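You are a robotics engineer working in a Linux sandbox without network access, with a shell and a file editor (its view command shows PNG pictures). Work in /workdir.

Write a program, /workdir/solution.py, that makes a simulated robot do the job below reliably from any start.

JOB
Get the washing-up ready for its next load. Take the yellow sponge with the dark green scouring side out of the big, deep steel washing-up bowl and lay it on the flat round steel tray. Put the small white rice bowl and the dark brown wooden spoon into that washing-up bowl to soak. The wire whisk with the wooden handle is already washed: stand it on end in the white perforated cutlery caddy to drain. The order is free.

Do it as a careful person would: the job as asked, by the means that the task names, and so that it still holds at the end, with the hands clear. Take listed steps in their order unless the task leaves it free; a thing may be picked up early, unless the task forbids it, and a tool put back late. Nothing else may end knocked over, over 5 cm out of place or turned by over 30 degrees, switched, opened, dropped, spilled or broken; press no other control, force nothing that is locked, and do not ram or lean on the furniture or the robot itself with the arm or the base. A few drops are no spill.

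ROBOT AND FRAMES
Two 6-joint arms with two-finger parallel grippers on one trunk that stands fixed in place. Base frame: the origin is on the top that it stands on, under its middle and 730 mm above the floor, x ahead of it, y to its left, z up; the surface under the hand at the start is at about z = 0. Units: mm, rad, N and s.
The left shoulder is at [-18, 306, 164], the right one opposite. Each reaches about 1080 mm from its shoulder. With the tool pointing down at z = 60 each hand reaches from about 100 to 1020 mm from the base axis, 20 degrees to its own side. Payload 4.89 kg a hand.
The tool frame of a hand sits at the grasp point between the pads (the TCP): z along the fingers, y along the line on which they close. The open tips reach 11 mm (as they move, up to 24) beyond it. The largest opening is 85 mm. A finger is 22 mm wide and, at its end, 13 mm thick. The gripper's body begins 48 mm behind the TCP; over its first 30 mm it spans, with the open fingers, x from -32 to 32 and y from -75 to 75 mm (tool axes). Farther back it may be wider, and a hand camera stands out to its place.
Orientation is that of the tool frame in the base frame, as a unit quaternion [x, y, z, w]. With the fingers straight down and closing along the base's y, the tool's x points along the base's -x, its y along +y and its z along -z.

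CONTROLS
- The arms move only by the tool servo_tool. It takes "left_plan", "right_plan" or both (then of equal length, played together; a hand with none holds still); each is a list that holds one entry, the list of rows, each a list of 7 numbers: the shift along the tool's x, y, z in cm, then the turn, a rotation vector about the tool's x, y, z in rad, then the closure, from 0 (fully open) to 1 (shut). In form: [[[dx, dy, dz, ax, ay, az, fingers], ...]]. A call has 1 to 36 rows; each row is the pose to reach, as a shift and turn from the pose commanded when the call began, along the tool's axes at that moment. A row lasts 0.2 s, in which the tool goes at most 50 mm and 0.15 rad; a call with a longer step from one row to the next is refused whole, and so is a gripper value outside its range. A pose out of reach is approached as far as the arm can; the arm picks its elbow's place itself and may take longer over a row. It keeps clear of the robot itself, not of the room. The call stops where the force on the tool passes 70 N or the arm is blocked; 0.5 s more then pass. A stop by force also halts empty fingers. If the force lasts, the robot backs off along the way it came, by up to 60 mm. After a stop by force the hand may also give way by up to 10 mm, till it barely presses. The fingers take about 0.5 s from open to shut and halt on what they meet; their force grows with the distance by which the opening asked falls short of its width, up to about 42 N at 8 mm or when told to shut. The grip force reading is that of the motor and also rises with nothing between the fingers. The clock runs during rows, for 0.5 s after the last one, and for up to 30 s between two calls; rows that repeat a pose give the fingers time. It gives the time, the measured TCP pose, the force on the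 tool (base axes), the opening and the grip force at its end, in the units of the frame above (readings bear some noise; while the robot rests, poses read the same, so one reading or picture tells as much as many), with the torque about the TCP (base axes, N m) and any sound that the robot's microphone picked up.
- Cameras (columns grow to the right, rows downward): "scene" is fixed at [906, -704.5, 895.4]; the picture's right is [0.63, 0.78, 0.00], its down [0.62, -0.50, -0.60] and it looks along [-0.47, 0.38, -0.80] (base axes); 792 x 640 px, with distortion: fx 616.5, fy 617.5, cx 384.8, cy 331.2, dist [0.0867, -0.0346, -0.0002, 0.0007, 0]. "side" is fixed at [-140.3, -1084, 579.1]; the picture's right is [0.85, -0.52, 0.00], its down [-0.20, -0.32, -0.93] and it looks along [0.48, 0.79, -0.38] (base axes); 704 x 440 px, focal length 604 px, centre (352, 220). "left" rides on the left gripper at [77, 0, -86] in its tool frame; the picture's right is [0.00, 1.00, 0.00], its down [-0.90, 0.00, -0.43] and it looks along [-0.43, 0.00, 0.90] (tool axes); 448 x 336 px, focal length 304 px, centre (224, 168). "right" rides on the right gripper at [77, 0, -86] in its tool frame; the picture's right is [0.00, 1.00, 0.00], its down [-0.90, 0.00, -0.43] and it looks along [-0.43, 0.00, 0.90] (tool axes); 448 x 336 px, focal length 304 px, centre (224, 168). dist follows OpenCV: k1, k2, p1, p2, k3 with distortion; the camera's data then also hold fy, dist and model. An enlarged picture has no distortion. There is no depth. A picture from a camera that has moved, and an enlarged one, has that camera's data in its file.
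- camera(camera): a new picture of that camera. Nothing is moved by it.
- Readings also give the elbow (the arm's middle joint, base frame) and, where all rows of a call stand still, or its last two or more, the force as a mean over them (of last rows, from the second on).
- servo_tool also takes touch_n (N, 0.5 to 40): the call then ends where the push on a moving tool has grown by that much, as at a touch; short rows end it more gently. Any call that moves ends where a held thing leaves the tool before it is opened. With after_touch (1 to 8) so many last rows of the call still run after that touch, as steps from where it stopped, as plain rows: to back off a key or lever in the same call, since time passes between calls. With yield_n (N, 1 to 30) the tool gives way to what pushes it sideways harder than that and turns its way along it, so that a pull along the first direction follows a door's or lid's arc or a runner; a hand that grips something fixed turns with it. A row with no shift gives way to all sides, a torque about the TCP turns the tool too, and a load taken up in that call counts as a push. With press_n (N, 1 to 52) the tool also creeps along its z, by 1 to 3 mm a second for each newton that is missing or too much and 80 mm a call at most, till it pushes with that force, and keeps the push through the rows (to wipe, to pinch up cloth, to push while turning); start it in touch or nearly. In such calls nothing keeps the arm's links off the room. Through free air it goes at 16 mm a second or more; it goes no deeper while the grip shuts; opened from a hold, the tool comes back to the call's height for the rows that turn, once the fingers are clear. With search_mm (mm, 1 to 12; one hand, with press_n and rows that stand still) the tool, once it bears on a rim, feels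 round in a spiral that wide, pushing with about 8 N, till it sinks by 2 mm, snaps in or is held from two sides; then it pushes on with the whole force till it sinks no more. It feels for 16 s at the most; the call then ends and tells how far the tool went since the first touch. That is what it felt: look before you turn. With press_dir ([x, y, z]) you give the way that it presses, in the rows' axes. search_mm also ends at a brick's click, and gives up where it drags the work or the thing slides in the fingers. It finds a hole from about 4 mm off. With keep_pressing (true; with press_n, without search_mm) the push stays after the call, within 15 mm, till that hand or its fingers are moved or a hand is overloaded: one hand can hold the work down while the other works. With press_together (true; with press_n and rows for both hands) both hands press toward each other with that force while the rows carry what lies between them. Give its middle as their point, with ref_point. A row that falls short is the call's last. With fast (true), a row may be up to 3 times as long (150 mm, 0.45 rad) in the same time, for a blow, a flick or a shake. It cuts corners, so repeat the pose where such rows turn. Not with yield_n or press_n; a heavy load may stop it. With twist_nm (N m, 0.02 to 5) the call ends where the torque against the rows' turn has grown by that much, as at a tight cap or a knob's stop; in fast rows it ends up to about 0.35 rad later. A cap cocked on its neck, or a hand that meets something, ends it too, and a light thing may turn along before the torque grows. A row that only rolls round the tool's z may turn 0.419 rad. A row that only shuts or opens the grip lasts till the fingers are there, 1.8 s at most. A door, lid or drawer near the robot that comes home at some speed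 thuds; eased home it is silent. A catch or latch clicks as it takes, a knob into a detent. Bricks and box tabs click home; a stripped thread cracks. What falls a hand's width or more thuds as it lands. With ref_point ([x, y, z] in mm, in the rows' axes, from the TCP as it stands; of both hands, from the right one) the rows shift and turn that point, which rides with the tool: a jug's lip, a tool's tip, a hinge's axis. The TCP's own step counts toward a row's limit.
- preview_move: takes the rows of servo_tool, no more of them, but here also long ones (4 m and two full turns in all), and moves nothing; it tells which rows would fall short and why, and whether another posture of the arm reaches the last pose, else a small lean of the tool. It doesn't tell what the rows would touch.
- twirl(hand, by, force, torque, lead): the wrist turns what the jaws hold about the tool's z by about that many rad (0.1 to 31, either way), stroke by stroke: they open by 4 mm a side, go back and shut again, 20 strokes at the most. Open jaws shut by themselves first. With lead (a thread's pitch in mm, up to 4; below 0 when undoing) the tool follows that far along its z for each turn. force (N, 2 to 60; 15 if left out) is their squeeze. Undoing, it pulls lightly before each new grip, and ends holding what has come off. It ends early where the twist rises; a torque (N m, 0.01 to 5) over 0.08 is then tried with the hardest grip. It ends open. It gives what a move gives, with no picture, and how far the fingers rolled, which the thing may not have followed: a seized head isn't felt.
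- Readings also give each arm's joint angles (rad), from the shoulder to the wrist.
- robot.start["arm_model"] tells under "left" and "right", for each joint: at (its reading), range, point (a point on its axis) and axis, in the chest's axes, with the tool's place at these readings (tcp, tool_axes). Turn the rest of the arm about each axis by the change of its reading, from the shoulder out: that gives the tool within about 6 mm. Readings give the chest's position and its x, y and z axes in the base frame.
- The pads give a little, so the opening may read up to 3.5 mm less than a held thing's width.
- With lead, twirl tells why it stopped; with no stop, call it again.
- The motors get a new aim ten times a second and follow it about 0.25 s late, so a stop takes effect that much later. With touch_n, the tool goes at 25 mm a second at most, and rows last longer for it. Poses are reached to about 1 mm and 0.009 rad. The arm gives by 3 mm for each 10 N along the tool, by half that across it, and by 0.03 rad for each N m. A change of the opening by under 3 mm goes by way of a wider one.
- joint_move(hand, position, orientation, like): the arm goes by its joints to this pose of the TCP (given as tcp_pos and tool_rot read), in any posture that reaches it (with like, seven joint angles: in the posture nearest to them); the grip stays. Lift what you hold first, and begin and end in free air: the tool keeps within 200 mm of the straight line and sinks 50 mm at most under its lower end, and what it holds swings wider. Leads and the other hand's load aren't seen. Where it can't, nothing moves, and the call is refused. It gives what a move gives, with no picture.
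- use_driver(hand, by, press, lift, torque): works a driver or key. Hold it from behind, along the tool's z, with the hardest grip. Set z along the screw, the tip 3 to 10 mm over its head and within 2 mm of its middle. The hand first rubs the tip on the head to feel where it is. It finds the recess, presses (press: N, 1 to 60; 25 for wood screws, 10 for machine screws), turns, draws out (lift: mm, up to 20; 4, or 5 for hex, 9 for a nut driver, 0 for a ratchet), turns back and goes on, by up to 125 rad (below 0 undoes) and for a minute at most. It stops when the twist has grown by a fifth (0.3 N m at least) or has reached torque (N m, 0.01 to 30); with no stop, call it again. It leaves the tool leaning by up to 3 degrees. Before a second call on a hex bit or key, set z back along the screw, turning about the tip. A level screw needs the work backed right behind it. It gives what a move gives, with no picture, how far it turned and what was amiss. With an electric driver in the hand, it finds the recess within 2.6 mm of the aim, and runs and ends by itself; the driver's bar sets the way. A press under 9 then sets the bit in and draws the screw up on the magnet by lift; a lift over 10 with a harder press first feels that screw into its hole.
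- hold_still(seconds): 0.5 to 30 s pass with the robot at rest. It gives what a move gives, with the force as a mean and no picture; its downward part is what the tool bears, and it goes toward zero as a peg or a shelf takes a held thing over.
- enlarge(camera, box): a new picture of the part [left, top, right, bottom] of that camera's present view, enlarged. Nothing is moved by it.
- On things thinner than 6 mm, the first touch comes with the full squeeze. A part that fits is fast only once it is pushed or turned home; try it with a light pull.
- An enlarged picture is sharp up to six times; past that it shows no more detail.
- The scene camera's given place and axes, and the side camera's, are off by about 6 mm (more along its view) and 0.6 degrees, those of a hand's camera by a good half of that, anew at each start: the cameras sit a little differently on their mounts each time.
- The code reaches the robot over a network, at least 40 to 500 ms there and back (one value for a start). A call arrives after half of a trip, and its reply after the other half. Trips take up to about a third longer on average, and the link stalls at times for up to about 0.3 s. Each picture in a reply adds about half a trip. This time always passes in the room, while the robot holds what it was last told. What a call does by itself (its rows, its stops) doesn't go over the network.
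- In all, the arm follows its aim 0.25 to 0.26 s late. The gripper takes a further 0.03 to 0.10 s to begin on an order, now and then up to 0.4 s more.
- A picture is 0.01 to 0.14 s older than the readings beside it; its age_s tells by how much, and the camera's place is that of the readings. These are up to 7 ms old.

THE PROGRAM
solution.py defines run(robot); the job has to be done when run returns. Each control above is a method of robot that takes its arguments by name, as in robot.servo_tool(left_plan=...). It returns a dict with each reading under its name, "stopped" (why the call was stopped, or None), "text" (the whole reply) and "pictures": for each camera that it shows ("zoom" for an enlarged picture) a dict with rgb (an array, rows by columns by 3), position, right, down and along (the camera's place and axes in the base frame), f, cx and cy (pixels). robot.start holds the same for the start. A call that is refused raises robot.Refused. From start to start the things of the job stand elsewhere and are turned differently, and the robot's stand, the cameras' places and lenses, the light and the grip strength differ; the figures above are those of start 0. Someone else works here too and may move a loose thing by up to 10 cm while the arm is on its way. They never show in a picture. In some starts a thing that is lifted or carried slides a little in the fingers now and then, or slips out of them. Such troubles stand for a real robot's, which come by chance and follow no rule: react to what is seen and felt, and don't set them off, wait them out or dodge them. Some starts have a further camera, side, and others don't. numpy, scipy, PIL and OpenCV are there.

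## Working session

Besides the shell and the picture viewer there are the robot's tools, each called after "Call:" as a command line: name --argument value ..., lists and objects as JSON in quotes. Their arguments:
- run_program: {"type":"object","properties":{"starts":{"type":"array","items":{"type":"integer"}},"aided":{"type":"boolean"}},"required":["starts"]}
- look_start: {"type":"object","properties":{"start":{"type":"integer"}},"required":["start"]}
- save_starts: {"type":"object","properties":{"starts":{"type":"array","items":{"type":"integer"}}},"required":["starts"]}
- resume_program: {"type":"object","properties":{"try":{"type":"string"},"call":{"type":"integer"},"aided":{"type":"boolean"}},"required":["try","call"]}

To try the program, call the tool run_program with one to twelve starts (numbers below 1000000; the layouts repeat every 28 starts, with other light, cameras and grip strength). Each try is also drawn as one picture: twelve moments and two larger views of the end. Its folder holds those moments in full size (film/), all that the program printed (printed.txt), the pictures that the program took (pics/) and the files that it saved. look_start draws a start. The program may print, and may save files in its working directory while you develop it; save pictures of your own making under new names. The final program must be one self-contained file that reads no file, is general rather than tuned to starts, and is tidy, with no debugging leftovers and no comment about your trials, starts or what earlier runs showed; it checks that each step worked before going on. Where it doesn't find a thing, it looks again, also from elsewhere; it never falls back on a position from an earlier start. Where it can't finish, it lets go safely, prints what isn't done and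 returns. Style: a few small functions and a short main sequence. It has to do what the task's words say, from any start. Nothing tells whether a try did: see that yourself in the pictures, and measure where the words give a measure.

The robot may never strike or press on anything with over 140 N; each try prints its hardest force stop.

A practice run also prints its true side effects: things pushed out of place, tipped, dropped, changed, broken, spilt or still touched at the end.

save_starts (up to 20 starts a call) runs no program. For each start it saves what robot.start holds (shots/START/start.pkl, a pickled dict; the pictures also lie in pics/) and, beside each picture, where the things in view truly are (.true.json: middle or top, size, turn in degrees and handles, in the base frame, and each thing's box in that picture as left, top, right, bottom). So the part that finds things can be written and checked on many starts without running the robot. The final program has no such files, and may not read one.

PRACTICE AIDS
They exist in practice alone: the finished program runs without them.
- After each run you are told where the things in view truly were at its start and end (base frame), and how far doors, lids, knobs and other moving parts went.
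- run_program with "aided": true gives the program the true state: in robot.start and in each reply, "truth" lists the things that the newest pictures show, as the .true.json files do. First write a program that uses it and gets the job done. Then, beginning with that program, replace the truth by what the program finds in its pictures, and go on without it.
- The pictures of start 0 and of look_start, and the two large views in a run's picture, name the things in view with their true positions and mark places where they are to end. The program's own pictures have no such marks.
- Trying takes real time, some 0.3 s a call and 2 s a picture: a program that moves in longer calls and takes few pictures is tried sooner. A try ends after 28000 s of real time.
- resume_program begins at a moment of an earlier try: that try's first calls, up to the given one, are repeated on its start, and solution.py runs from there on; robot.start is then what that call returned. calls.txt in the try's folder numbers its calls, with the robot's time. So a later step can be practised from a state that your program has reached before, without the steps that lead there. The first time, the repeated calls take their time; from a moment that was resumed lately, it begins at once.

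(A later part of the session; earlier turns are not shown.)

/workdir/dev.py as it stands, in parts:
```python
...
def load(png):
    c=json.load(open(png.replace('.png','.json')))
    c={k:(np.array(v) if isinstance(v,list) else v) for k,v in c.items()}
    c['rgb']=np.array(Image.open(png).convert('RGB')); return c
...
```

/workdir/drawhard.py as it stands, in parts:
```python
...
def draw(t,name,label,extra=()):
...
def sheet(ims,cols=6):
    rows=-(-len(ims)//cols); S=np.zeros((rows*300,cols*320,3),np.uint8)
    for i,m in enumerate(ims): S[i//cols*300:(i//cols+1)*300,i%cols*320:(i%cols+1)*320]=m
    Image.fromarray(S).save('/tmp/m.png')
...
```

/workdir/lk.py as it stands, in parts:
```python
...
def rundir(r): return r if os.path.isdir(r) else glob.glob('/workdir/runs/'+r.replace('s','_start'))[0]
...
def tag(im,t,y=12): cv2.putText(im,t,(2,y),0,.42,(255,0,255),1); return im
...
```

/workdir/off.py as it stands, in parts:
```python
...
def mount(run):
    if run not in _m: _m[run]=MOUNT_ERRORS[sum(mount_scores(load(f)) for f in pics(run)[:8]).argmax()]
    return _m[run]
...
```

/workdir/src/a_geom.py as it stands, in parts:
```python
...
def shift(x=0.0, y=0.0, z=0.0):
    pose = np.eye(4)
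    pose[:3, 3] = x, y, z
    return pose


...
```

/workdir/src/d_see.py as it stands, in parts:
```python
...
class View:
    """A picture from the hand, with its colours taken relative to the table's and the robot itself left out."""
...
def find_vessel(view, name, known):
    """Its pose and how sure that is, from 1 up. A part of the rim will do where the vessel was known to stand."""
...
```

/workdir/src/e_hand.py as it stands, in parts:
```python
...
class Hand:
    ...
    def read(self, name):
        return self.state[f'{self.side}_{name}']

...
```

Call:
run_program --starts '[1048,1049,1050,1051,1052,1053,1054,1055,1056,1057,1058,1059]'

```text
start 1048: the program ran to its end; ended at 850 s after 327 calls; force stops 0; side effects: white bowl on the floor; picture: runs/054_start1048/film.png
truly, at the start (base frame, mm): scouring sponge middle [645.0, -421.0, 41.0]; round steel tray top [585.0, -100.0, 3.0], turned -90.0 degrees; rice bowl middle [-24.0, -172.0, 31.0], turned 45.0 degrees; steel washing bowl top [595.0, -427.0, 3.0], turned -90.0 degrees; wooden eating spoon middle [300.0, -130.0, 4.0], turned -90.0 degrees; wire egg whisk middle [403.0, -67.0, 9.0], turned -85.0 degrees; steel washing bowl middle [595.0, -407.0, 69.0], turned -90.0 degrees; plastic cup middle [400.0, -650.0, 56.0], turned -90.0 degrees; round steel tray middle [585.0, -100.0, 20.0], turned -90.0 degrees; measuring jug middle [500.0, 220.0, 73.0], turned 60.0 degrees
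truly, at the end (base frame, mm): scouring sponge middle [598.0, -102.0, 24.0]; round steel tray top [581.0, -99.0, 3.0], turned -90.0 degrees; rice bowl middle [-397.0, -104.0, -699.0], turned 113.0 degrees; steel washing bowl top [595.0, -427.0, 3.0], turned -90.0 degrees; wooden eating spoon middle [582.0, -380.0, 8.0], turned -150.0 degrees; wire egg whisk middle [333.0, -300.0, 92.0], turned 93.0 degrees; spray bottle trigger middle [198.0, 542.0, 225.0], turned to -0.0 degrees (shut 0.0, open 20.0); steel washing bowl middle [595.0, -407.0, 69.0], turned -90.0 degrees; spray bottle middle [230.0, 560.0, 135.0], turned 30.0 degrees
truly, parts that move: spray bottle trigger turns from 0 (shut) to 20 (open) degrees: -0 at the start, -0 to -0 on the way, -0 at the end
bowl: stopped in row 10 (right hand): the held thing left the tool; the commanded pose is now the measured one
bowl: the bowl is nowhere to be seen
bowl: the bowl is nowhere to be seen
bowl: the bowl is nowhere to be seen
bowl: the bowl is nowhere to be seen
Not done: bowl

start 1049: the program ran to its end; ended at 329 s after 124 calls; force stops 0; side effects: none; picture: runs/054_start1049/film.png
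truly, at the start (base frame, mm): scouring sponge middle [645.0, -421.0, 41.0]; round steel tray top [585.0, -100.0, 3.0], turned -90.0 degrees; rice bowl middle [159.0, -172.0, 31.0], turned 96.0 degrees; steel washing bowl top [595.0, -427.0, 3.0], turned -90.0 degrees; wooden eating spoon middle [140.0, -290.0, 4.0], turned -179.0 degrees; wire egg whisk middle [353.0, -60.0, 9.0], turned 47.0 degrees; cutlery caddy top [287.0, -493.0, 2.0], turned 87.0 degrees; chopping board middle [516.0, -893.0, 160.0], turned 0.0 degrees; plastic cup middle [400.0, -650.0, 56.0], turned -90.0 degrees; chopping board middle [525.0, -893.0, 160.0], turned 0.0 degrees; round steel tray middle [585.0, -100.0, 20.0], turned -90.0 degrees; cutlery caddy middle [287.0, -488.0, 54.0], turned 86.0 degrees; board stand middle [538.0, -888.0, 39.0], turned -90.0 degrees; measuring jug middle [500.0, 220.0, 73.0], turned 60.0 degrees; steel washing bowl middle [595.0, -407.0, 69.0], turned -90.0 degrees; lid middle [595.0, 355.0, 282.0], turned 90.0 degrees
truly, at the end (base frame, mm): scouring sponge middle [597.0, -99.0, 24.0]; round steel tray top [585.0, -100.0, 3.0], turned -90.0 degrees; rice bowl middle [595.0, -418.0, 35.0], turned 161.0 degrees; steel washing bowl top [595.0, -427.0, 3.0], turned -90.0 degrees; wooden eating spoon middle [592.0, -373.0, 8.0], turned -165.0 degrees; wire egg whisk middle [280.0, -501.0, 92.0], turned 108.0 degrees; cutlery caddy top [287.0, -493.0, 2.0], turned 87.0 degrees; spray bottle trigger middle [198.0, 542.0, 225.0], turned to -0.0 degrees (shut 0.0, open 20.0); cutlery caddy middle [287.0, -488.0, 54.0], turned 86.0 degrees; plastic cup middle [400.0, -650.0, 56.0], turned -90.0 degrees; lid middle [595.0, 355.0, 282.0], turned 90.0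 degrees; spray bottle middle [230.0, 560.0, 135.0], turned 30.0 degrees; steel washing bowl middle [595.0, -407.0, 69.0], turned -90.0 degrees
truly, parts that move: spray bottle trigger turns from 0 (shut) to 20 (open) degrees: -0 at the start, -0 to -0 on the way, -0 at the end
whisk: the whisk has moved
All done.

start 1050: the program ran to its end; ended at 720 s after 244 calls; force stops 0; side effects: none; picture: runs/054_start1050/film.png
truly, at the start (base frame, mm): scouring sponge middle [645.0, -521.0, 41.0]; round steel tray top [685.0, -160.0, 3.0], turned 5.0 degrees; rice bowl middle [98.0, -183.0, 31.0], turned 18.0 degrees; steel washing bowl top [595.0, -527.0, 3.0], turned -90.0 degrees; wooden eating spoon middle [308.0, -341.0, 4.0], turned 96.0 degrees; wire egg whisk middle [388.0, -246.0, 9.0], turned -90.0 degrees; cutlery caddy top [270.0, -570.0, 2.0], turned 29.0 degrees; lid middle [595.0, 255.0, 282.0], turned 90.0 degrees; measuring jug middle [500.0, 120.0, 73.0], turned 60.0 degrees; steel washing bowl middle [595.0, -507.0, 69.0], turned -90.0 degrees; plastic cup middle [400.0, -750.0, 56.0], turned -90.0 degrees; cutlery caddy middle [274.0, -568.0, 54.0], turned 28.0 degrees; olive oil bottle middle [595.0, 255.0, 144.0], turned 90.0 degrees; round steel tray middle [685.0, -160.0, 20.0], turned 5.0 degrees
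truly, at the end (base frame, mm): scouring sponge middle [697.0, -165.0, 24.0]; round steel tray top [682.0, -159.0, 3.0], turned 5.0 degrees; rice bowl middle [613.0, -516.0, 35.0], turned 122.0 degrees; steel washing bowl top [595.0, -527.0, 3.0], turned -90.0 degrees; wooden eating spoon middle [566.0, -512.0, 8.0], turned 69.0 degrees; wire egg whisk middle [263.0, -575.0, 92.0], turned 115.0 degrees; cutlery caddy top [270.0, -570.0, 2.0], turned 29.0 degrees; steel washing bowl middle [595.0, -507.0, 69.0], turned -90.0 degrees; spray bottle trigger middle [198.0, 442.0, 225.0], turned to -0.0 degrees (shut 0.0, open 20.0); spray bottle middle [230.0, 460.0, 135.0], turned 30.0 degrees; lid middle [595.0, 255.0, 282.0], turned 90.0 degrees
truly, parts that move: spray bottle trigger turns from 0 (shut) to 20 (open) degrees: -0 at the start, -0 to -0 on the way, -0 at the end
bowl: the bowl has moved
bowl: the bowl has moved
bowl: the bowl has moved
bowl: the bowl has moved
bowl: the bowl has moved
bowl: the bowl has moved
bowl: the bowl has moved
bowl: the bowl has moved
bowl: the bowl has moved
bowl: the bowl has moved
bowl: the bowl has moved
bowl: the bowl has moved
bowl: the bowl has moved
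bowl: the bowl has moved
All done.

start 1051: the program ran to its end; ended at 352 s after 137 calls; force stops 0; side effects: none; picture: runs/054_start1051/film.png
truly, at the start (base frame, mm): scouring sponge middle [645.0, -471.0, 41.0]; round steel tray top [585.0, -150.0, 3.0], turned -90.0 degrees; rice bowl middle [159.0, -141.0, 31.0], turned -121.0 degrees; steel washing bowl top [595.0, -477.0, 3.0], turned -90.0 degrees; wooden eating spoon middle [313.0, -163.0, 4.0], turned 77.0 degrees; wire egg whisk middle [388.0, -196.0, 9.0], turned -90.0 degrees; cutlery caddy top [318.0, -353.0, 2.0], turned -91.0 degrees; steel washing bowl middle [595.0, -457.0, 69.0], turned -90.0 degrees; measuring jug middle [500.0, 170.0, 73.0], turned 60.0 degrees; plastic cup middle [400.0, -700.0, 56.0], turned -90.0 degrees; round steel tray middle [585.0, -150.0, 20.0], turned -90.0 degrees; cutlery caddy middle [318.0, -358.0, 54.0], turned -92.0 degrees; olive oil bottle middle [595.0, 305.0, 144.0], turned 90.0 degrees; mug middle [780.0, 132.0, 48.0], turned -90.0 degrees
truly, at the end (base frame, mm): scouring sponge middle [597.0, -156.0, 24.0]; round steel tray top [582.0, -149.0, 3.0], turned -90.0 degrees; rice bowl middle [609.0, -447.0, 35.0], turned 72.0 degrees; steel washing bowl top [595.0, -477.0, 3.0], turned -90.0 degrees; wooden eating spoon middle [572.0, -469.0, 8.0], turned 105.0 degrees; wire egg whisk middle [314.0, -364.0, 92.0], turned -43.0 degrees; cutlery caddy top [318.0, -353.0, 2.0], turned -91.0 degrees; cutlery caddy middle [318.0, -358.0, 54.0], turned -92.0 degrees; steel washing bowl middle [595.0, -457.0, 69.0], turned -90.0 degrees
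whisk: the whisk has moved
All done.

start 1052: the program ran to its end; ended at 242 s after 100 calls; force stops 0; side effects: none; picture: runs/054_start1052/film.png
truly, at the start (base frame, mm): scouring sponge middle [645.0, -421.0, 41.0]; round steel tray top [585.0, -100.0, 3.0], turned -90.0 degrees; rice bowl middle [198.0, -47.0, 31.0], turned -40.0 degrees; steel washing bowl top [595.0, -427.0, 3.0], turned -90.0 degrees; wooden eating spoon middle [335.0, -107.0, 4.0], turned -98.0 degrees; wire egg whisk middle [388.0, -146.0, 9.0], turned -90.0 degrees; cutlery caddy top [234.0, -278.0, 2.0], turned 22.0 degrees; cutlery caddy middle [239.0, -276.0, 54.0], turned 21.0 degrees; steel washing bowl middle [595.0, -407.0, 69.0], turned -90.0 degrees; lid middle [595.0, 355.0, 282.0], turned 90.0 degrees; plastic cup middle [400.0, -650.0, 56.0], turned -90.0 degrees; measuring jug middle [500.0, 220.0, 73.0], turned 60.0 degrees
truly, at the end (base frame, mm): scouring sponge middle [597.0, -104.0, 24.0]; round steel tray top [585.0, -100.0, 3.0], turned -90.0 degrees; rice bowl middle [597.0, -421.0, 35.0], turned 16.0 degrees; wooden eating spoon middle [601.0, -380.0, 8.0], turned 180.0 degrees; wire egg whisk middle [224.0, -279.0, 92.0], turned 4.0 degrees; cutlery caddy top [234.0, -278.0, 2.0], turned 22.0 degrees; spray bottle trigger middle [198.0, 542.0, 225.0], turned to -0.0 degrees (shut 0.0, open 20.0); cutlery caddy middle [239.0, -276.0, 54.0], turned 21.0 degrees; lid middle [595.0, 355.0, 282.0], turned 90.0 degrees; spray bottle middle [230.0, 560.0, 135.0], turned 30.0 degrees
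truly, parts that move: spray bottle trigger turns from 0 (shut) to 20 (open) degrees: -0 at the start, -0 to -0 on the way, -0 at the end
All done.

start 1053: the program ran to its end; ended at 466 s after 158 calls; force stops 0; side effects: none; picture: runs/054_start1053/film.png
truly, at the start (base frame, mm): scouring sponge middle [645.0, -421.0, 41.0]; round steel tray top [585.0, -100.0, 3.0], turned -90.0 degrees; rice bowl middle [172.0, -101.0, 31.0], turned -77.0 degrees; steel washing bowl top [595.0, -427.0, 3.0], turned -90.0 degrees; wooden eating spoon middle [112.0, -254.0, 4.0], turned -5.0 degrees; wire egg whisk middle [352.0, -35.0, 9.0], turned 131.0 degrees; cutlery caddy top [248.0, -359.0, 2.0], turned -111.0 degrees; measuring jug middle [500.0, 220.0, 73.0], turned 60.0 degrees; round steel tray middle [585.0, -100.0, 20.0], turned -90.0 degrees; lid middle [595.0, 355.0, 282.0], turned 90.0 degrees; plastic cup middle [400.0, -650.0, 56.0], turned -90.0 degrees; steel washing bowl middle [595.0, -407.0, 69.0], turned -90.0 degrees
truly, at the end (base frame, mm): scouring sponge middle [596.0, -101.0, 24.0]; round steel tray top [585.0, -100.0, 3.0], turned -90.0 degrees; rice bowl middle [576.0, -391.0, 35.0], turned -144.0 degrees; steel washing bowl top [595.0, -427.0, 3.0], turned -90.0 degrees; wooden eating spoon middle [647.0, -441.0, 8.0], turned -121.0 degrees; wire egg whisk middle [243.0, -363.0, 92.0], turned 42.0 degrees; cutlery caddy top [248.0, -359.0, 2.0], turned -111.0 degrees; steel washing bowl middle [595.0, -407.0, 69.0], turned -90.0 degrees; lid middle [595.0, 355.0, 282.0], turned 90.0 degrees; plastic cup middle [400.0, -650.0, 56.0], turned -90.0 degrees
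spoon: the fingers missed the spoon
All done.

start 1054: the program ran to its end; ended at 349 s after 128 calls; force stops 0; side effects: none; picture: runs/054_start1054/film.png
truly, at the start (base frame, mm): scouring sponge middle [645.0, -421.0, 41.0]; round steel tray top [585.0, -100.0, 3.0], turned -90.0 degrees; rice bowl middle [-11.0, -163.0, 31.0], turned 24.0 degrees; steel washing bowl top [595.0, -427.0, 3.0], turned -90.0 degrees; wooden eating spoon middle [239.0, -235.0, 4.0], turned -1.0 degrees; wire egg whisk middle [370.0, -49.0, 9.0], turned 71.0 degrees; cutlery caddy top [308.0, -342.0, 2.0], turned 151.0 degrees; plastic cup middle [400.0, -650.0, 56.0], turned -90.0 degrees; measuring jug middle [500.0, 220.0, 73.0], turned 60.0 degrees; chopping board middle [516.0, -893.0, 160.0], turned 0.0 degrees; round steel tray middle [585.0, -100.0, 20.0], turned -90.0 degrees; chopping board middle [525.0, -893.0, 160.0], turned 0.0 degrees; lid middle [595.0, 355.0, 282.0], turned 90.0 degrees; steel washing bowl middle [595.0, -407.0, 69.0], turned -90.0 degrees
truly, at the end (base frame, mm): scouring sponge middle [604.0, -104.0, 24.0]; round steel tray top [582.0, -100.0, 3.0], turned -90.0 degrees; rice bowl middle [612.0, -405.0, 35.0], turned -118.0 degrees; steel washing bowl top [595.0, -427.0, 3.0], turned -90.0 degrees; wooden eating spoon middle [569.0, -411.0, 8.0], turned 90.0 degrees; wire egg whisk middle [302.0, -349.0, 92.0], turned -147.0 degrees; cutlery caddy top [309.0, -342.0, 2.0], turned 151.0 degrees; cutlery caddy middle [304.0, -339.0, 54.0], turned 150.0 degrees; lid middle [595.0, 355.0, 282.0], turned 90.0 degrees; spray bottle middle [230.0, 560.0, 135.0], turned 30.0 degrees; steel washing bowl middle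 [595.0, -407.0, 69.0], turned -90.0 degrees; plastic cup middle [400.0, -650.0, 56.0], turned -90.0 degrees
spoon: the fingers missed the spoon
All done.

start 1055: the program ran to its end; ended at 263 s after 102 calls; force stops 0; side effects: none; picture: runs/054_start1055/film.png
truly, at the start (base frame, mm): scouring sponge middle [645.0, -421.0, 41.0]; round steel tray top [585.0, -100.0, 3.0], turned -90.0 degrees; rice bowl middle [11.0, -211.0, 31.0], turned -62.0 degrees; steel washing bowl top [595.0, -427.0, 3.0], turned -90.0 degrees; wooden eating spoon middle [297.0, -94.0, 4.0], turned 92.0 degrees; wire egg whisk middle [356.0, -135.0, 9.0], turned -83.0 degrees; cutlery caddy top [282.0, -409.0, 2.0], turned 163.0 degrees; cutlery caddy middle [277.0, -408.0, 54.0], turned 162.0 degrees; plastic cup middle [400.0, -650.0, 56.0], turned -90.0 degrees; steel washing bowl middle [595.0, -407.0, 69.0], turned -90.0 degrees; lid middle [595.0, 355.0, 282.0], turned 90.0 degrees; measuring jug middle [500.0, 220.0, 73.0], turned 60.0 degrees; round steel tray middle [585.0, -100.0, 20.0], turned -90.0 degrees
truly, at the end (base frame, mm): scouring sponge middle [599.0, -102.0, 24.0]; round steel tray top [585.0, -100.0, 3.0], turned -90.0 degrees; rice bowl middle [616.0, -395.0, 35.0], turned -23.0 degrees; steel washing bowl top [595.0, -427.0, 3.0], turned -90.0 degrees; wooden eating spoon middle [569.0, -415.0, 8.0], turned 105.0 degrees; wire egg whisk middle [279.0, -419.0, 92.0], turned 46.0 degrees; cutlery caddy top [282.0, -409.0, 2.0], turned 163.0 degrees; cutlery caddy middle [277.0, -407.0, 54.0], turned 162.0 degrees; lid middle [595.0, 355.0, 282.0], turned 90.0 degrees; spray bottle middle [230.0, 560.0, 135.0],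 turned 30.0 degrees; plastic cup middle [400.0, -650.0, 56.0], turned -90.0 degrees; steel washing bowl middle [595.0, -407.0, 69.0], turned -90.0 degrees
All done.

start 1056: the program ran to its end; ended at 264 s after 101 calls; force stops 0; side effects: none; picture: runs/054_start1056/film.png
truly, at the start (base frame, mm): scouring sponge middle [645.0, -421.0, 41.0]; round steel tray top [585.0, -100.0, 3.0], turned -90.0 degrees; rice bowl middle [80.0, -211.0, 31.0], turned -144.0 degrees; steel washing bowl top [595.0, -427.0, 3.0], turned -90.0 degrees; wooden eating spoon middle [225.0, -89.0, 4.0], turned -91.0 degrees; wire egg whisk middle [291.0, -44.0, 9.0], turned -78.0 degrees; cutlery caddy top [216.0, -382.0, 2.0], turned 53.0 degrees; cutlery caddy middle [219.0, -378.0, 54.0], turned 52.0 degrees; round steel tray middle [585.0, -100.0, 20.0], turned -90.0 degrees
truly, at the end (base frame, mm): scouring sponge middle [598.0, -103.0, 24.0]; round steel tray top [585.0, -100.0, 3.0], turned -90.0 degrees; rice bowl middle [597.0, -419.0, 35.0], turned 168.0 degrees; steel washing bowl top [595.0, -427.0, 3.0], turned -90.0 degrees; wooden eating spoon middle [592.0, -379.0, 8.0], turned -165.0 degrees; wire egg whisk middle [212.0, -388.0, 92.0], turned 99.0 degrees; cutlery caddy top [216.0, -382.0, 2.0], turned 53.0 degrees; spray bottle trigger middle [198.0, 542.0, 225.0], turned to -0.0 degrees (shut 0.0, open 20.0); cutlery caddy middle [219.0, -378.0, 54.0], turned 52.0 degrees; lid middle [595.0, 355.0, 282.0], turned 90.0 degrees; spray bottle middle [230.0, 560.0, 135.0], turned 30.0 degrees
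truly, parts that move: spray bottle trigger turns from 0 (shut) to 20 (open) degrees: -0 at the start, -0 to -0 on the way, -0 at the end
All done.

start 1057: the program ran to its end; ended at 315 s after 116 calls; force stops 0; side effects: none; picture: runs/054_start1057/film.png
truly, at the start (base frame, mm): scouring sponge middle [645.0, -421.0, 41.0]; round steel tray top [557.0, -66.0, 3.0], turned -91.0 degrees; rice bowl middle [173.0, -192.0, 31.0], turned -132.0 degrees; steel washing bowl top [595.0, -427.0, 3.0], turned -90.0 degrees; wooden eating spoon middle [333.0, -225.0, 4.0], turned -94.0 degrees; wire egg whisk middle [184.0, -52.0, 9.0], turned 178.0 degrees; cutlery caddy top [291.0, -496.0, 2.0], turned 141.0 degrees; plastic cup middle [400.0, -650.0, 56.0], turned -90.0 degrees; chopping board middle [515.0, -893.0, 160.0], turned 0.0 degrees; chopping board middle [525.0, -893.0, 160.0], turned 0.0 degrees; steel washing bowl middle [595.0, -407.0, 69.0], turned -90.0 degrees; cutlery caddy middle [287.0, -493.0, 54.0], turned 140.0 degrees; round steel tray middle [557.0, -66.0, 20.0], turned -91.0 degrees
truly, at the end (base frame, mm): scouring sponge middle [568.0, -62.0, 24.0]; round steel tray top [557.0, -66.0, 3.0], turned -91.0 degrees; rice bowl middle [604.0, -417.0, 35.0], turned -52.0 degrees; steel washing bowl top [595.0, -427.0, 3.0], turned -90.0 degrees; wooden eating spoon middle [577.0, -383.0, 8.0], turned -135.0 degrees; wire egg whisk middle [283.0, -509.0, 92.0], turned -16.0 degrees; cutlery caddy top [291.0, -496.0, 2.0], turned 141.0 degrees; cutlery caddy middle [287.0, -493.0, 54.0], turned 140.0 degrees; plastic cup middle [400.0, -650.0, 56.0], turned -90.0 degrees; steel washing bowl middle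 [595.0, -407.0, 69.0], turned -90.0 degrees
All done.

start 1058: the program ran to its end; ended at 282 s after 110 calls; force stops 0; side effects: none; picture: runs/054_start1058/film.png
truly, at the start (base frame, mm): scouring sponge middle [645.0, -421.0, 41.0]; round steel tray top [585.0, -100.0, 3.0], turned -90.0 degrees; rice bowl middle [-5.0, -169.0, 31.0], turned 127.0 degrees; steel washing bowl top [595.0, -427.0, 3.0], turned -90.0 degrees; wooden eating spoon middle [229.0, -296.0, 4.0], turned -85.0 degrees; wire egg whisk middle [375.0, -120.0, 9.0], turned -71.0 degrees; cutlery caddy top [359.0, -324.0, 2.0], turned 122.0 degrees; cutlery caddy middle [356.0, -320.0, 54.0], turned 121.0 degrees; round steel tray middle [585.0, -100.0, 20.0], turned -90.0 degrees; measuring jug middle [500.0, 220.0, 73.0], turned 60.0 degrees; steel washing bowl middle [595.0, -407.0, 69.0], turned -90.0 degrees; lid middle [595.0, 355.0, 282.0], turned 90.0 degrees
truly, at the end (base frame, mm): scouring sponge middle [598.0, -106.0, 24.0]; round steel tray top [582.0, -99.0, 3.0], turned -90.0 degrees; rice bowl middle [607.0, -417.0, 35.0], turned -174.0 degrees; steel washing bowl top [595.0, -427.0, 3.0], turned -90.0 degrees; wooden eating spoon middle [576.0, -393.0, 8.0], turned -124.0 degrees; wire egg whisk middle [362.0, -334.0, 92.0], turned 100.0 degrees; cutlery caddy top [359.0, -324.0, 2.0], turned 122.0 degrees; spray bottle trigger middle [198.0, 542.0, 225.0], turned to -0.0 degrees (shut 0.0, open 20.0); cutlery caddy middle [357.0, -320.0, 54.0], turned 121.0 degrees; lid middle [595.0, 355.0, 282.0], turned 90.0 degrees; steel washing bowl middle [595.0, -407.0, 69.0], turned -90.0 degrees; spray bottle middle [230.0, 560.0,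 135.0], turned 30.0 degrees; plastic cup middle [400.0, -650.0, 56.0], turned -90.0 degrees
truly, parts that move: spray bottle trigger turns from 0 (shut) to 20 (open) degrees: -0 at the start, -0 to -0 on the way, -0 at the end
bowl: the bowl has moved
All done.

start 1059: the program ran to its end; ended at 360 s after 137 calls; force stops 0; side effects: none; picture: runs/054_start1059/film.png
truly, at the start (base frame, mm): scouring sponge middle [645.0, -521.0, 41.0]; round steel tray top [585.0, -200.0, 3.0], turned -90.0 degrees; rice bowl middle [102.0, -134.0, 31.0], turned 99.0 degrees; steel washing bowl top [595.0, -527.0, 3.0], turned -90.0 degrees; wooden eating spoon middle [319.0, -176.0, 4.0], turned -89.0 degrees; wire egg whisk middle [386.0, -211.0, 9.0], turned 77.0 degrees; lid middle [595.0, 255.0, 282.0], turned 90.0 degrees; steel washing bowl middle [595.0, -507.0, 69.0], turned -90.0 degrees; cutlery caddy middle [266.0, -490.0, 54.0], turned -100.0 degrees; measuring jug middle [500.0, 120.0, 73.0], turned 60.0 degrees; plastic cup middle [400.0, -750.0, 56.0], turned -90.0 degrees; olive oil bottle middle [595.0, 255.0, 144.0], turned 90.0 degrees
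truly, at the end (base frame, mm): scouring sponge middle [602.0, -201.0, 24.0]; round steel tray top [582.0, -200.0, 3.0], turned -90.0 degrees; rice bowl middle [605.0, -528.0, 37.0], turned 42.0 degrees; steel washing bowl top [595.0, -527.0, 3.0], turned -90.0 degrees; wooden eating spoon middle [618.0, -488.0, 8.0], turned -155.0 degrees; wire egg whisk middle [263.0, -495.0, 92.0], turned -10.0 degrees; cutlery caddy top [267.0, -485.0, 2.0], turned -99.0 degrees; spray bottle trigger middle [198.0, 442.0, 225.0], turned to -0.0 degrees (shut 0.0, open 20.0); cutlery caddy middle [266.0, -490.0, 54.0], turned -100.0 degrees; spray bottle middle [230.0, 460.0, 135.0], turned 30.0 degrees; steel washing bowl middle [595.0, -507.0, 69.0], turned -90.0 degrees; plastic cup middle [400.0, -750.0, 56.0], turned -90.0 degrees; lid middle [595.0, 255.0, 282.0], turned 90.0 degrees
truly, parts that move: spray bottle trigger turns from 0 (shut) to 20 (open) degrees: -0 at the start, -0 to -0 on the way, -0 at the end
spoon: stopped in row 6 (right hand): the held thing left the tool; the commanded pose is now the measured one
bowl: stopped in row 8 (right hand): the held thing left the tool; the commanded pose is now the measured one
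bowl: the bowl has moved
All done.
```

```bash
cd /workdir; cat off.py lk.py; ls runs/054_start1050/pics | head -80; ls runs/054_start1048/film
```

```text
"""Offline views of a run built without shim_log: mount from the survey pictures, gap guessed."""
from lk import *
def pics(run): return sorted(glob.glob(rundir(run)+'/pics/*_right.png'))
_m={}
def mount(run):
    if run not in _m: _m[run]=MOUNT_ERRORS[sum(mount_scores(load(f)) for f in pics(run)[:8]).argmax()]
    return _m[run]
def view(run,n,gap=85):
    pic=load(rundir(run)+'/pics/%03d_right.png'%n); return pic,View(pic,mount(run),gap)
def ends(T): return placed(T,np.array([0*Z,200*Z])).round().tolist()
def survey(run):
    P=pics(run)[1:8]; V=[View(load(f),mount(run),85) for f in P]; things={}
    for names in ([*RIMS,'cup'],WAYS_TO_LIE):
        for name in names:
            T,s=surest([find(v,name,things) for v in V])
            if s>=1: things[name]=T
    return things
def slope(T): return round(float(np.degrees(np.arcsin(T[2,2]))))
"""Offline helpers for unaided runs built with shim_log.  usage: lk.py RUN:PIC[:name] ..."""
import sys,glob,json,os,time,numpy as np,cv2
from PIL import Image
from dev import load
exec(''.join(open(f'/workdir/src/{f}.py').read() for f in ('a_geom','b_arm','c_plan','d_see','d2_col','e_hand','f_job')))
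def rundir(r): return r if os.path.isdir(r) else glob.glob('/workdir/runs/'+r.replace('s','_start'))[0]
def look(run,n):
    d=rundir(run); L=[json.loads(l) for l in open(d+'/looks.jsonl')][n-1]
    if 'call' in L: f=d+'/pics/%03d_right.png'%L['call']
    else: f=[x for x in sorted(glob.glob(d+'/pics/*_right.png')) if '/000_' not in x][n-1]
    pic=load(f); return pic,View(pic,np.array(L['mount']),L['gap']),{k:np.array(v) for k,v in L['things'].items()}
def draw(im,v,name,T,col=(255,0,0)):
    if name not in WAYS_TO_LIE:
        r,z={'bowl':(67,60),'basin':(160,137),'tray':(147,40),'caddy':(45,106),'jug':(59,144),'cup':(48,114)}[name]
        for p in v.project(placed(T,circle(r,60,z)))[0]:
            if np.abs(p).max()<2000: cv2.circle(im,tuple(p.round().astype(int).tolist()),0,col,-1)
        return
    B=coloured_part(name); px,s=v.project(placed(T,B[:,:3])); m=np.zeros(im.shape[:2],np.uint8)
    for p,r in zip(px,s*B[:,3]):
        if np.abs(p).max()<2000 and r<200: cv2.circle(m,tuple((p*16).round().astype(int).tolist()),int(r*16),1,-1,shift=4)
    cv2.drawContours(im,cv2.findContours(m,cv2.RETR_EXTERNAL,cv2.CHAIN_APPROX_NONE)[0],-1,col,1)
def sheet(ims,cols,out='/tmp/m.png'):
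    h,w=ims[0].shape[:2]; rows=-(-len(ims)//cols); S=np.zeros((rows*h,cols*w,3),np.uint8)
    for i,m in enumerate(ims): S[i//cols*h:(i//cols+1)*h,i%cols*w:(i%cols+1)*w]=m if m.ndim==3 else m[...,None]
    Image.fromarray(S).save(out)
def tag(im,t,y=12): cv2.putText(im,t,(2,y),0,.42,(255,0,255),1); return im
if __name__=='__main__':
    ims=[]
    for a in sys.argv[1:]:
        run,n,*name=a.split(':'); pic,v,things=look(run,int(n)); im=pic['rgb'].copy(); ims.append(tag(im,a))
        if name:
            name=name[0]; T,s=find(v,name,things); tag(im,'%.2f'%s,26)
            mm=np.dstack([sum(colour_masks(v,name))*50]*3).astype(np.uint8) if name not in RIMS else pic['rgb'].copy(); mm[~v.open]=(0,0,80)
            if name in things: draw(mm,v,name,things[name],(0,255,0))
            if T is not None: draw(mm,v,name,T)
            ims.append(mm)
    sheet(ims,min(4,len(ims)))
000_left.json
000_left.png
000_right.json
000_right.png
000_scene.json
000_scene.png
000_side.json
000_side.png
004_right.json
004_right.png
006_right.json
006_right.png
009_right.json
009_right.png
011_right.json
011_right.png
014_right.json
014_right.png
016_right.json
016_right.png
019_right.json
019_right.png
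022_right.json
022_right.png
024_right.json
024_right.png
030_right.json
030_right.png
048_right.json
048_right.png
051_right.json
051_right.png
054_right.json
054_right.png
058_right.json
058_right.png
064_right.json
064_right.png
076_right.json
076_right.png
078_right.json
078_right.png
081_right.json
081_right.png
087_right.json
087_right.png
090_right.json
090_right.png
093_right.json
093_right.png
097_right.json
097_right.png
100_right.json
100_right.png
103_right.json
103_right.png
107_right.json
107_right.png
110_right.json
110_right.png
113_right.json
113_right.png
117_right.json
117_right.png
120_right.json
120_right.png
122_right.json
122_right.png
126_right.json
126_right.png
131_right.json
131_right.png
143_right.json
143_right.png
145_right.json
145_right.png
148_right.json
148_right.png
150_right.json
150_right.png
00_0s.png
01_32s.png
02_79s.png
03_110s.png
04_143s.png
05_190s.png
06_278s.png
07_347s.png
08_428s.png
09_542s.png
10_754s.png
11_850s.png
```

View /workdir/runs/054_start1048/film.png

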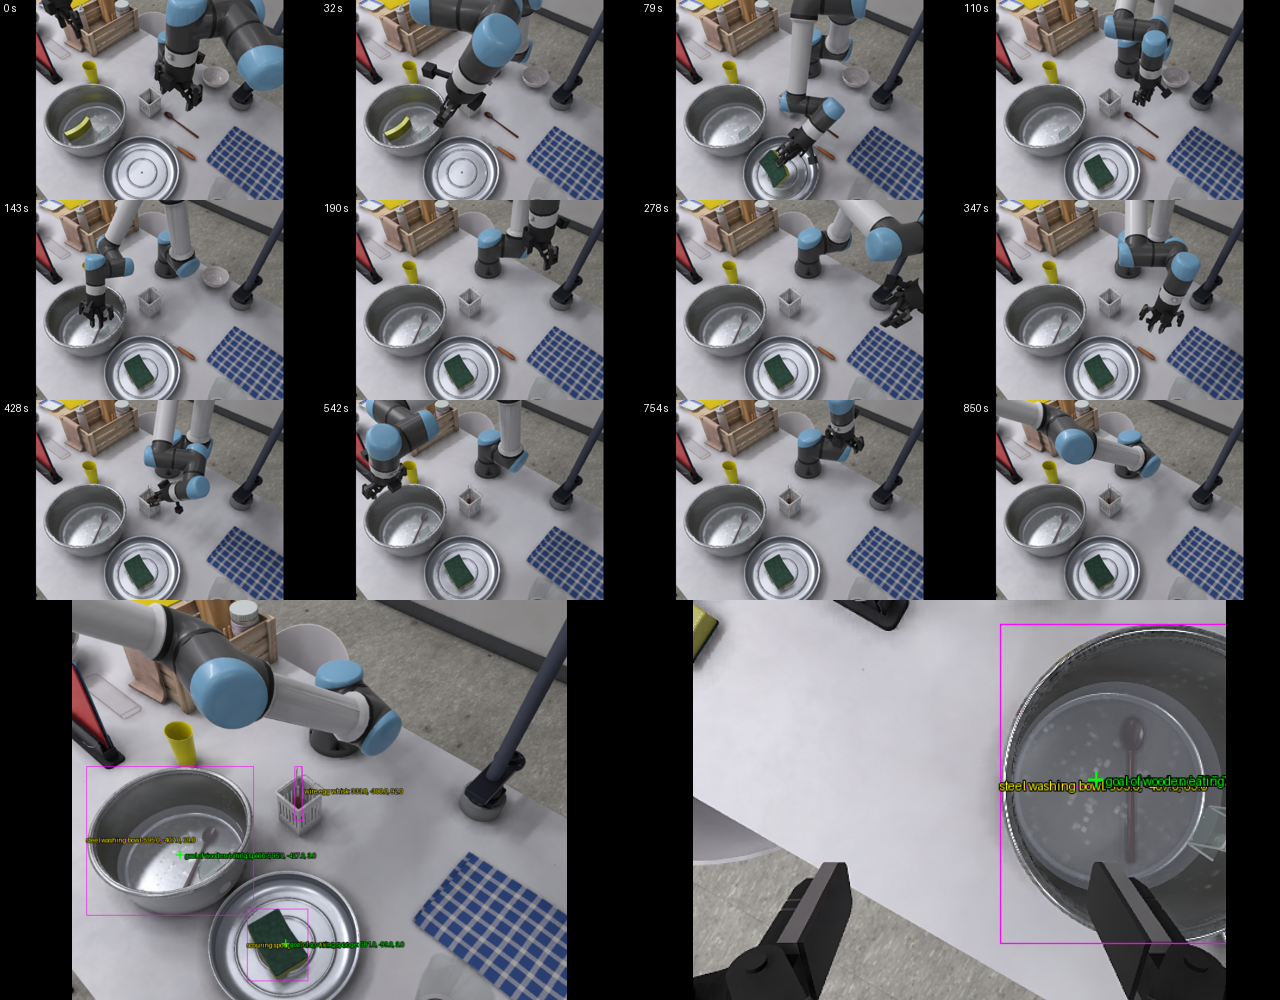

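```bash
cd /workdir && cat > slips.py <<'EOF'
import glob,re,sys,numpy as np
name=sys.argv[1]
for f in sorted(glob.glob('runs/0[2-5]*/log.txt')):
    L=open(f).read().split('\n'); cur=None; seen=None; plan=None
    for i,l in enumerate(L):
        m=re.match(r'== (take|drag) (\w+)',l)
        if m: cur=m.group(2)
        if 'PLAN plan_carry '+name in l: plan=re.search(r'\(\[([^\]]*)\]',l); plan=plan and plan.group(1)
        m=re.search(r'see '+name+r' ([\d.]+) (\[[^\]]*\])',l)
        if m and float(m.group(1))>=1: seen=m.group(2)
        if 'left the tool' in l and 'RETRY' not in l and cur==name:
            nxt=next((m.group(2) for m in (re.search(r'see '+name+r' ([\d.]+) (\[[^\]]*\])',x) for x in L[i:]) if m and float(m.group(1))>=1),None)
            print(f[5:-8],'was',seen,'grasp',plan,'hand',re.search(r'\[[^\]]*\]',l).group(0),re.search(r'row \d+',l).group(0),'of',l.split()[1],'then',nxt)
EOF
python3 slips.py bowl; python3 - <<'EOF'
import sys; sys.path.insert(0,'/workdir')
from off import *
ims=[]
for n in (78,81,87,90,93,97):
    pic=load(rundir('054s1050')+'/pics/%03d_right.png'%n); gap=36 if pic['position'][2]<220 else 85
    v=View(pic,mount('054s1050'),gap); T,s=find_vessel(v,'bowl',shift(98,-183)); im=pic['rgb'].copy(); im[~v.open]=im[~v.open]//2+np.array([0,0,90],np.uint8)
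    draw(im,v,'bowl',T); ims.append(tag(im,f'{n} {s:.2f} {T[:2,3]} {np.round(pic["position"])}'))
sheet(ims,3)
EOF
```

```text
028_start42 was [100, -184, 0] grasp 63.0, 0.0, 59.0 hand [160.5, -182.4, 159.0] row 7 of 10 then [112, -182, 0]
034_start2 was [102, -246, 0] grasp 16.0, 61.0, 59.0 hand [117.1, -187.6, 212.2] row 10 of 10 then [112, -192, 0]
043_start1009 was [134, -234, 0] grasp 61.0, 16.0, 59.0 hand [190.0, -219.1, 197.0] row 9 of 10 then [188, -220, 0]
043_start1010 was [102, -242, 0] grasp 16.0, 61.0, 59.0 hand [115.1, -185.0, 223.4] row 10 of 10 then [136, -148, 0]
053_start1089 was [38, -214, 0] grasp -45.0, 45.0, 59.0 hand [-2.1, -175.0, 223.5] row 1 of 23 then [-20, -160, 0]
```

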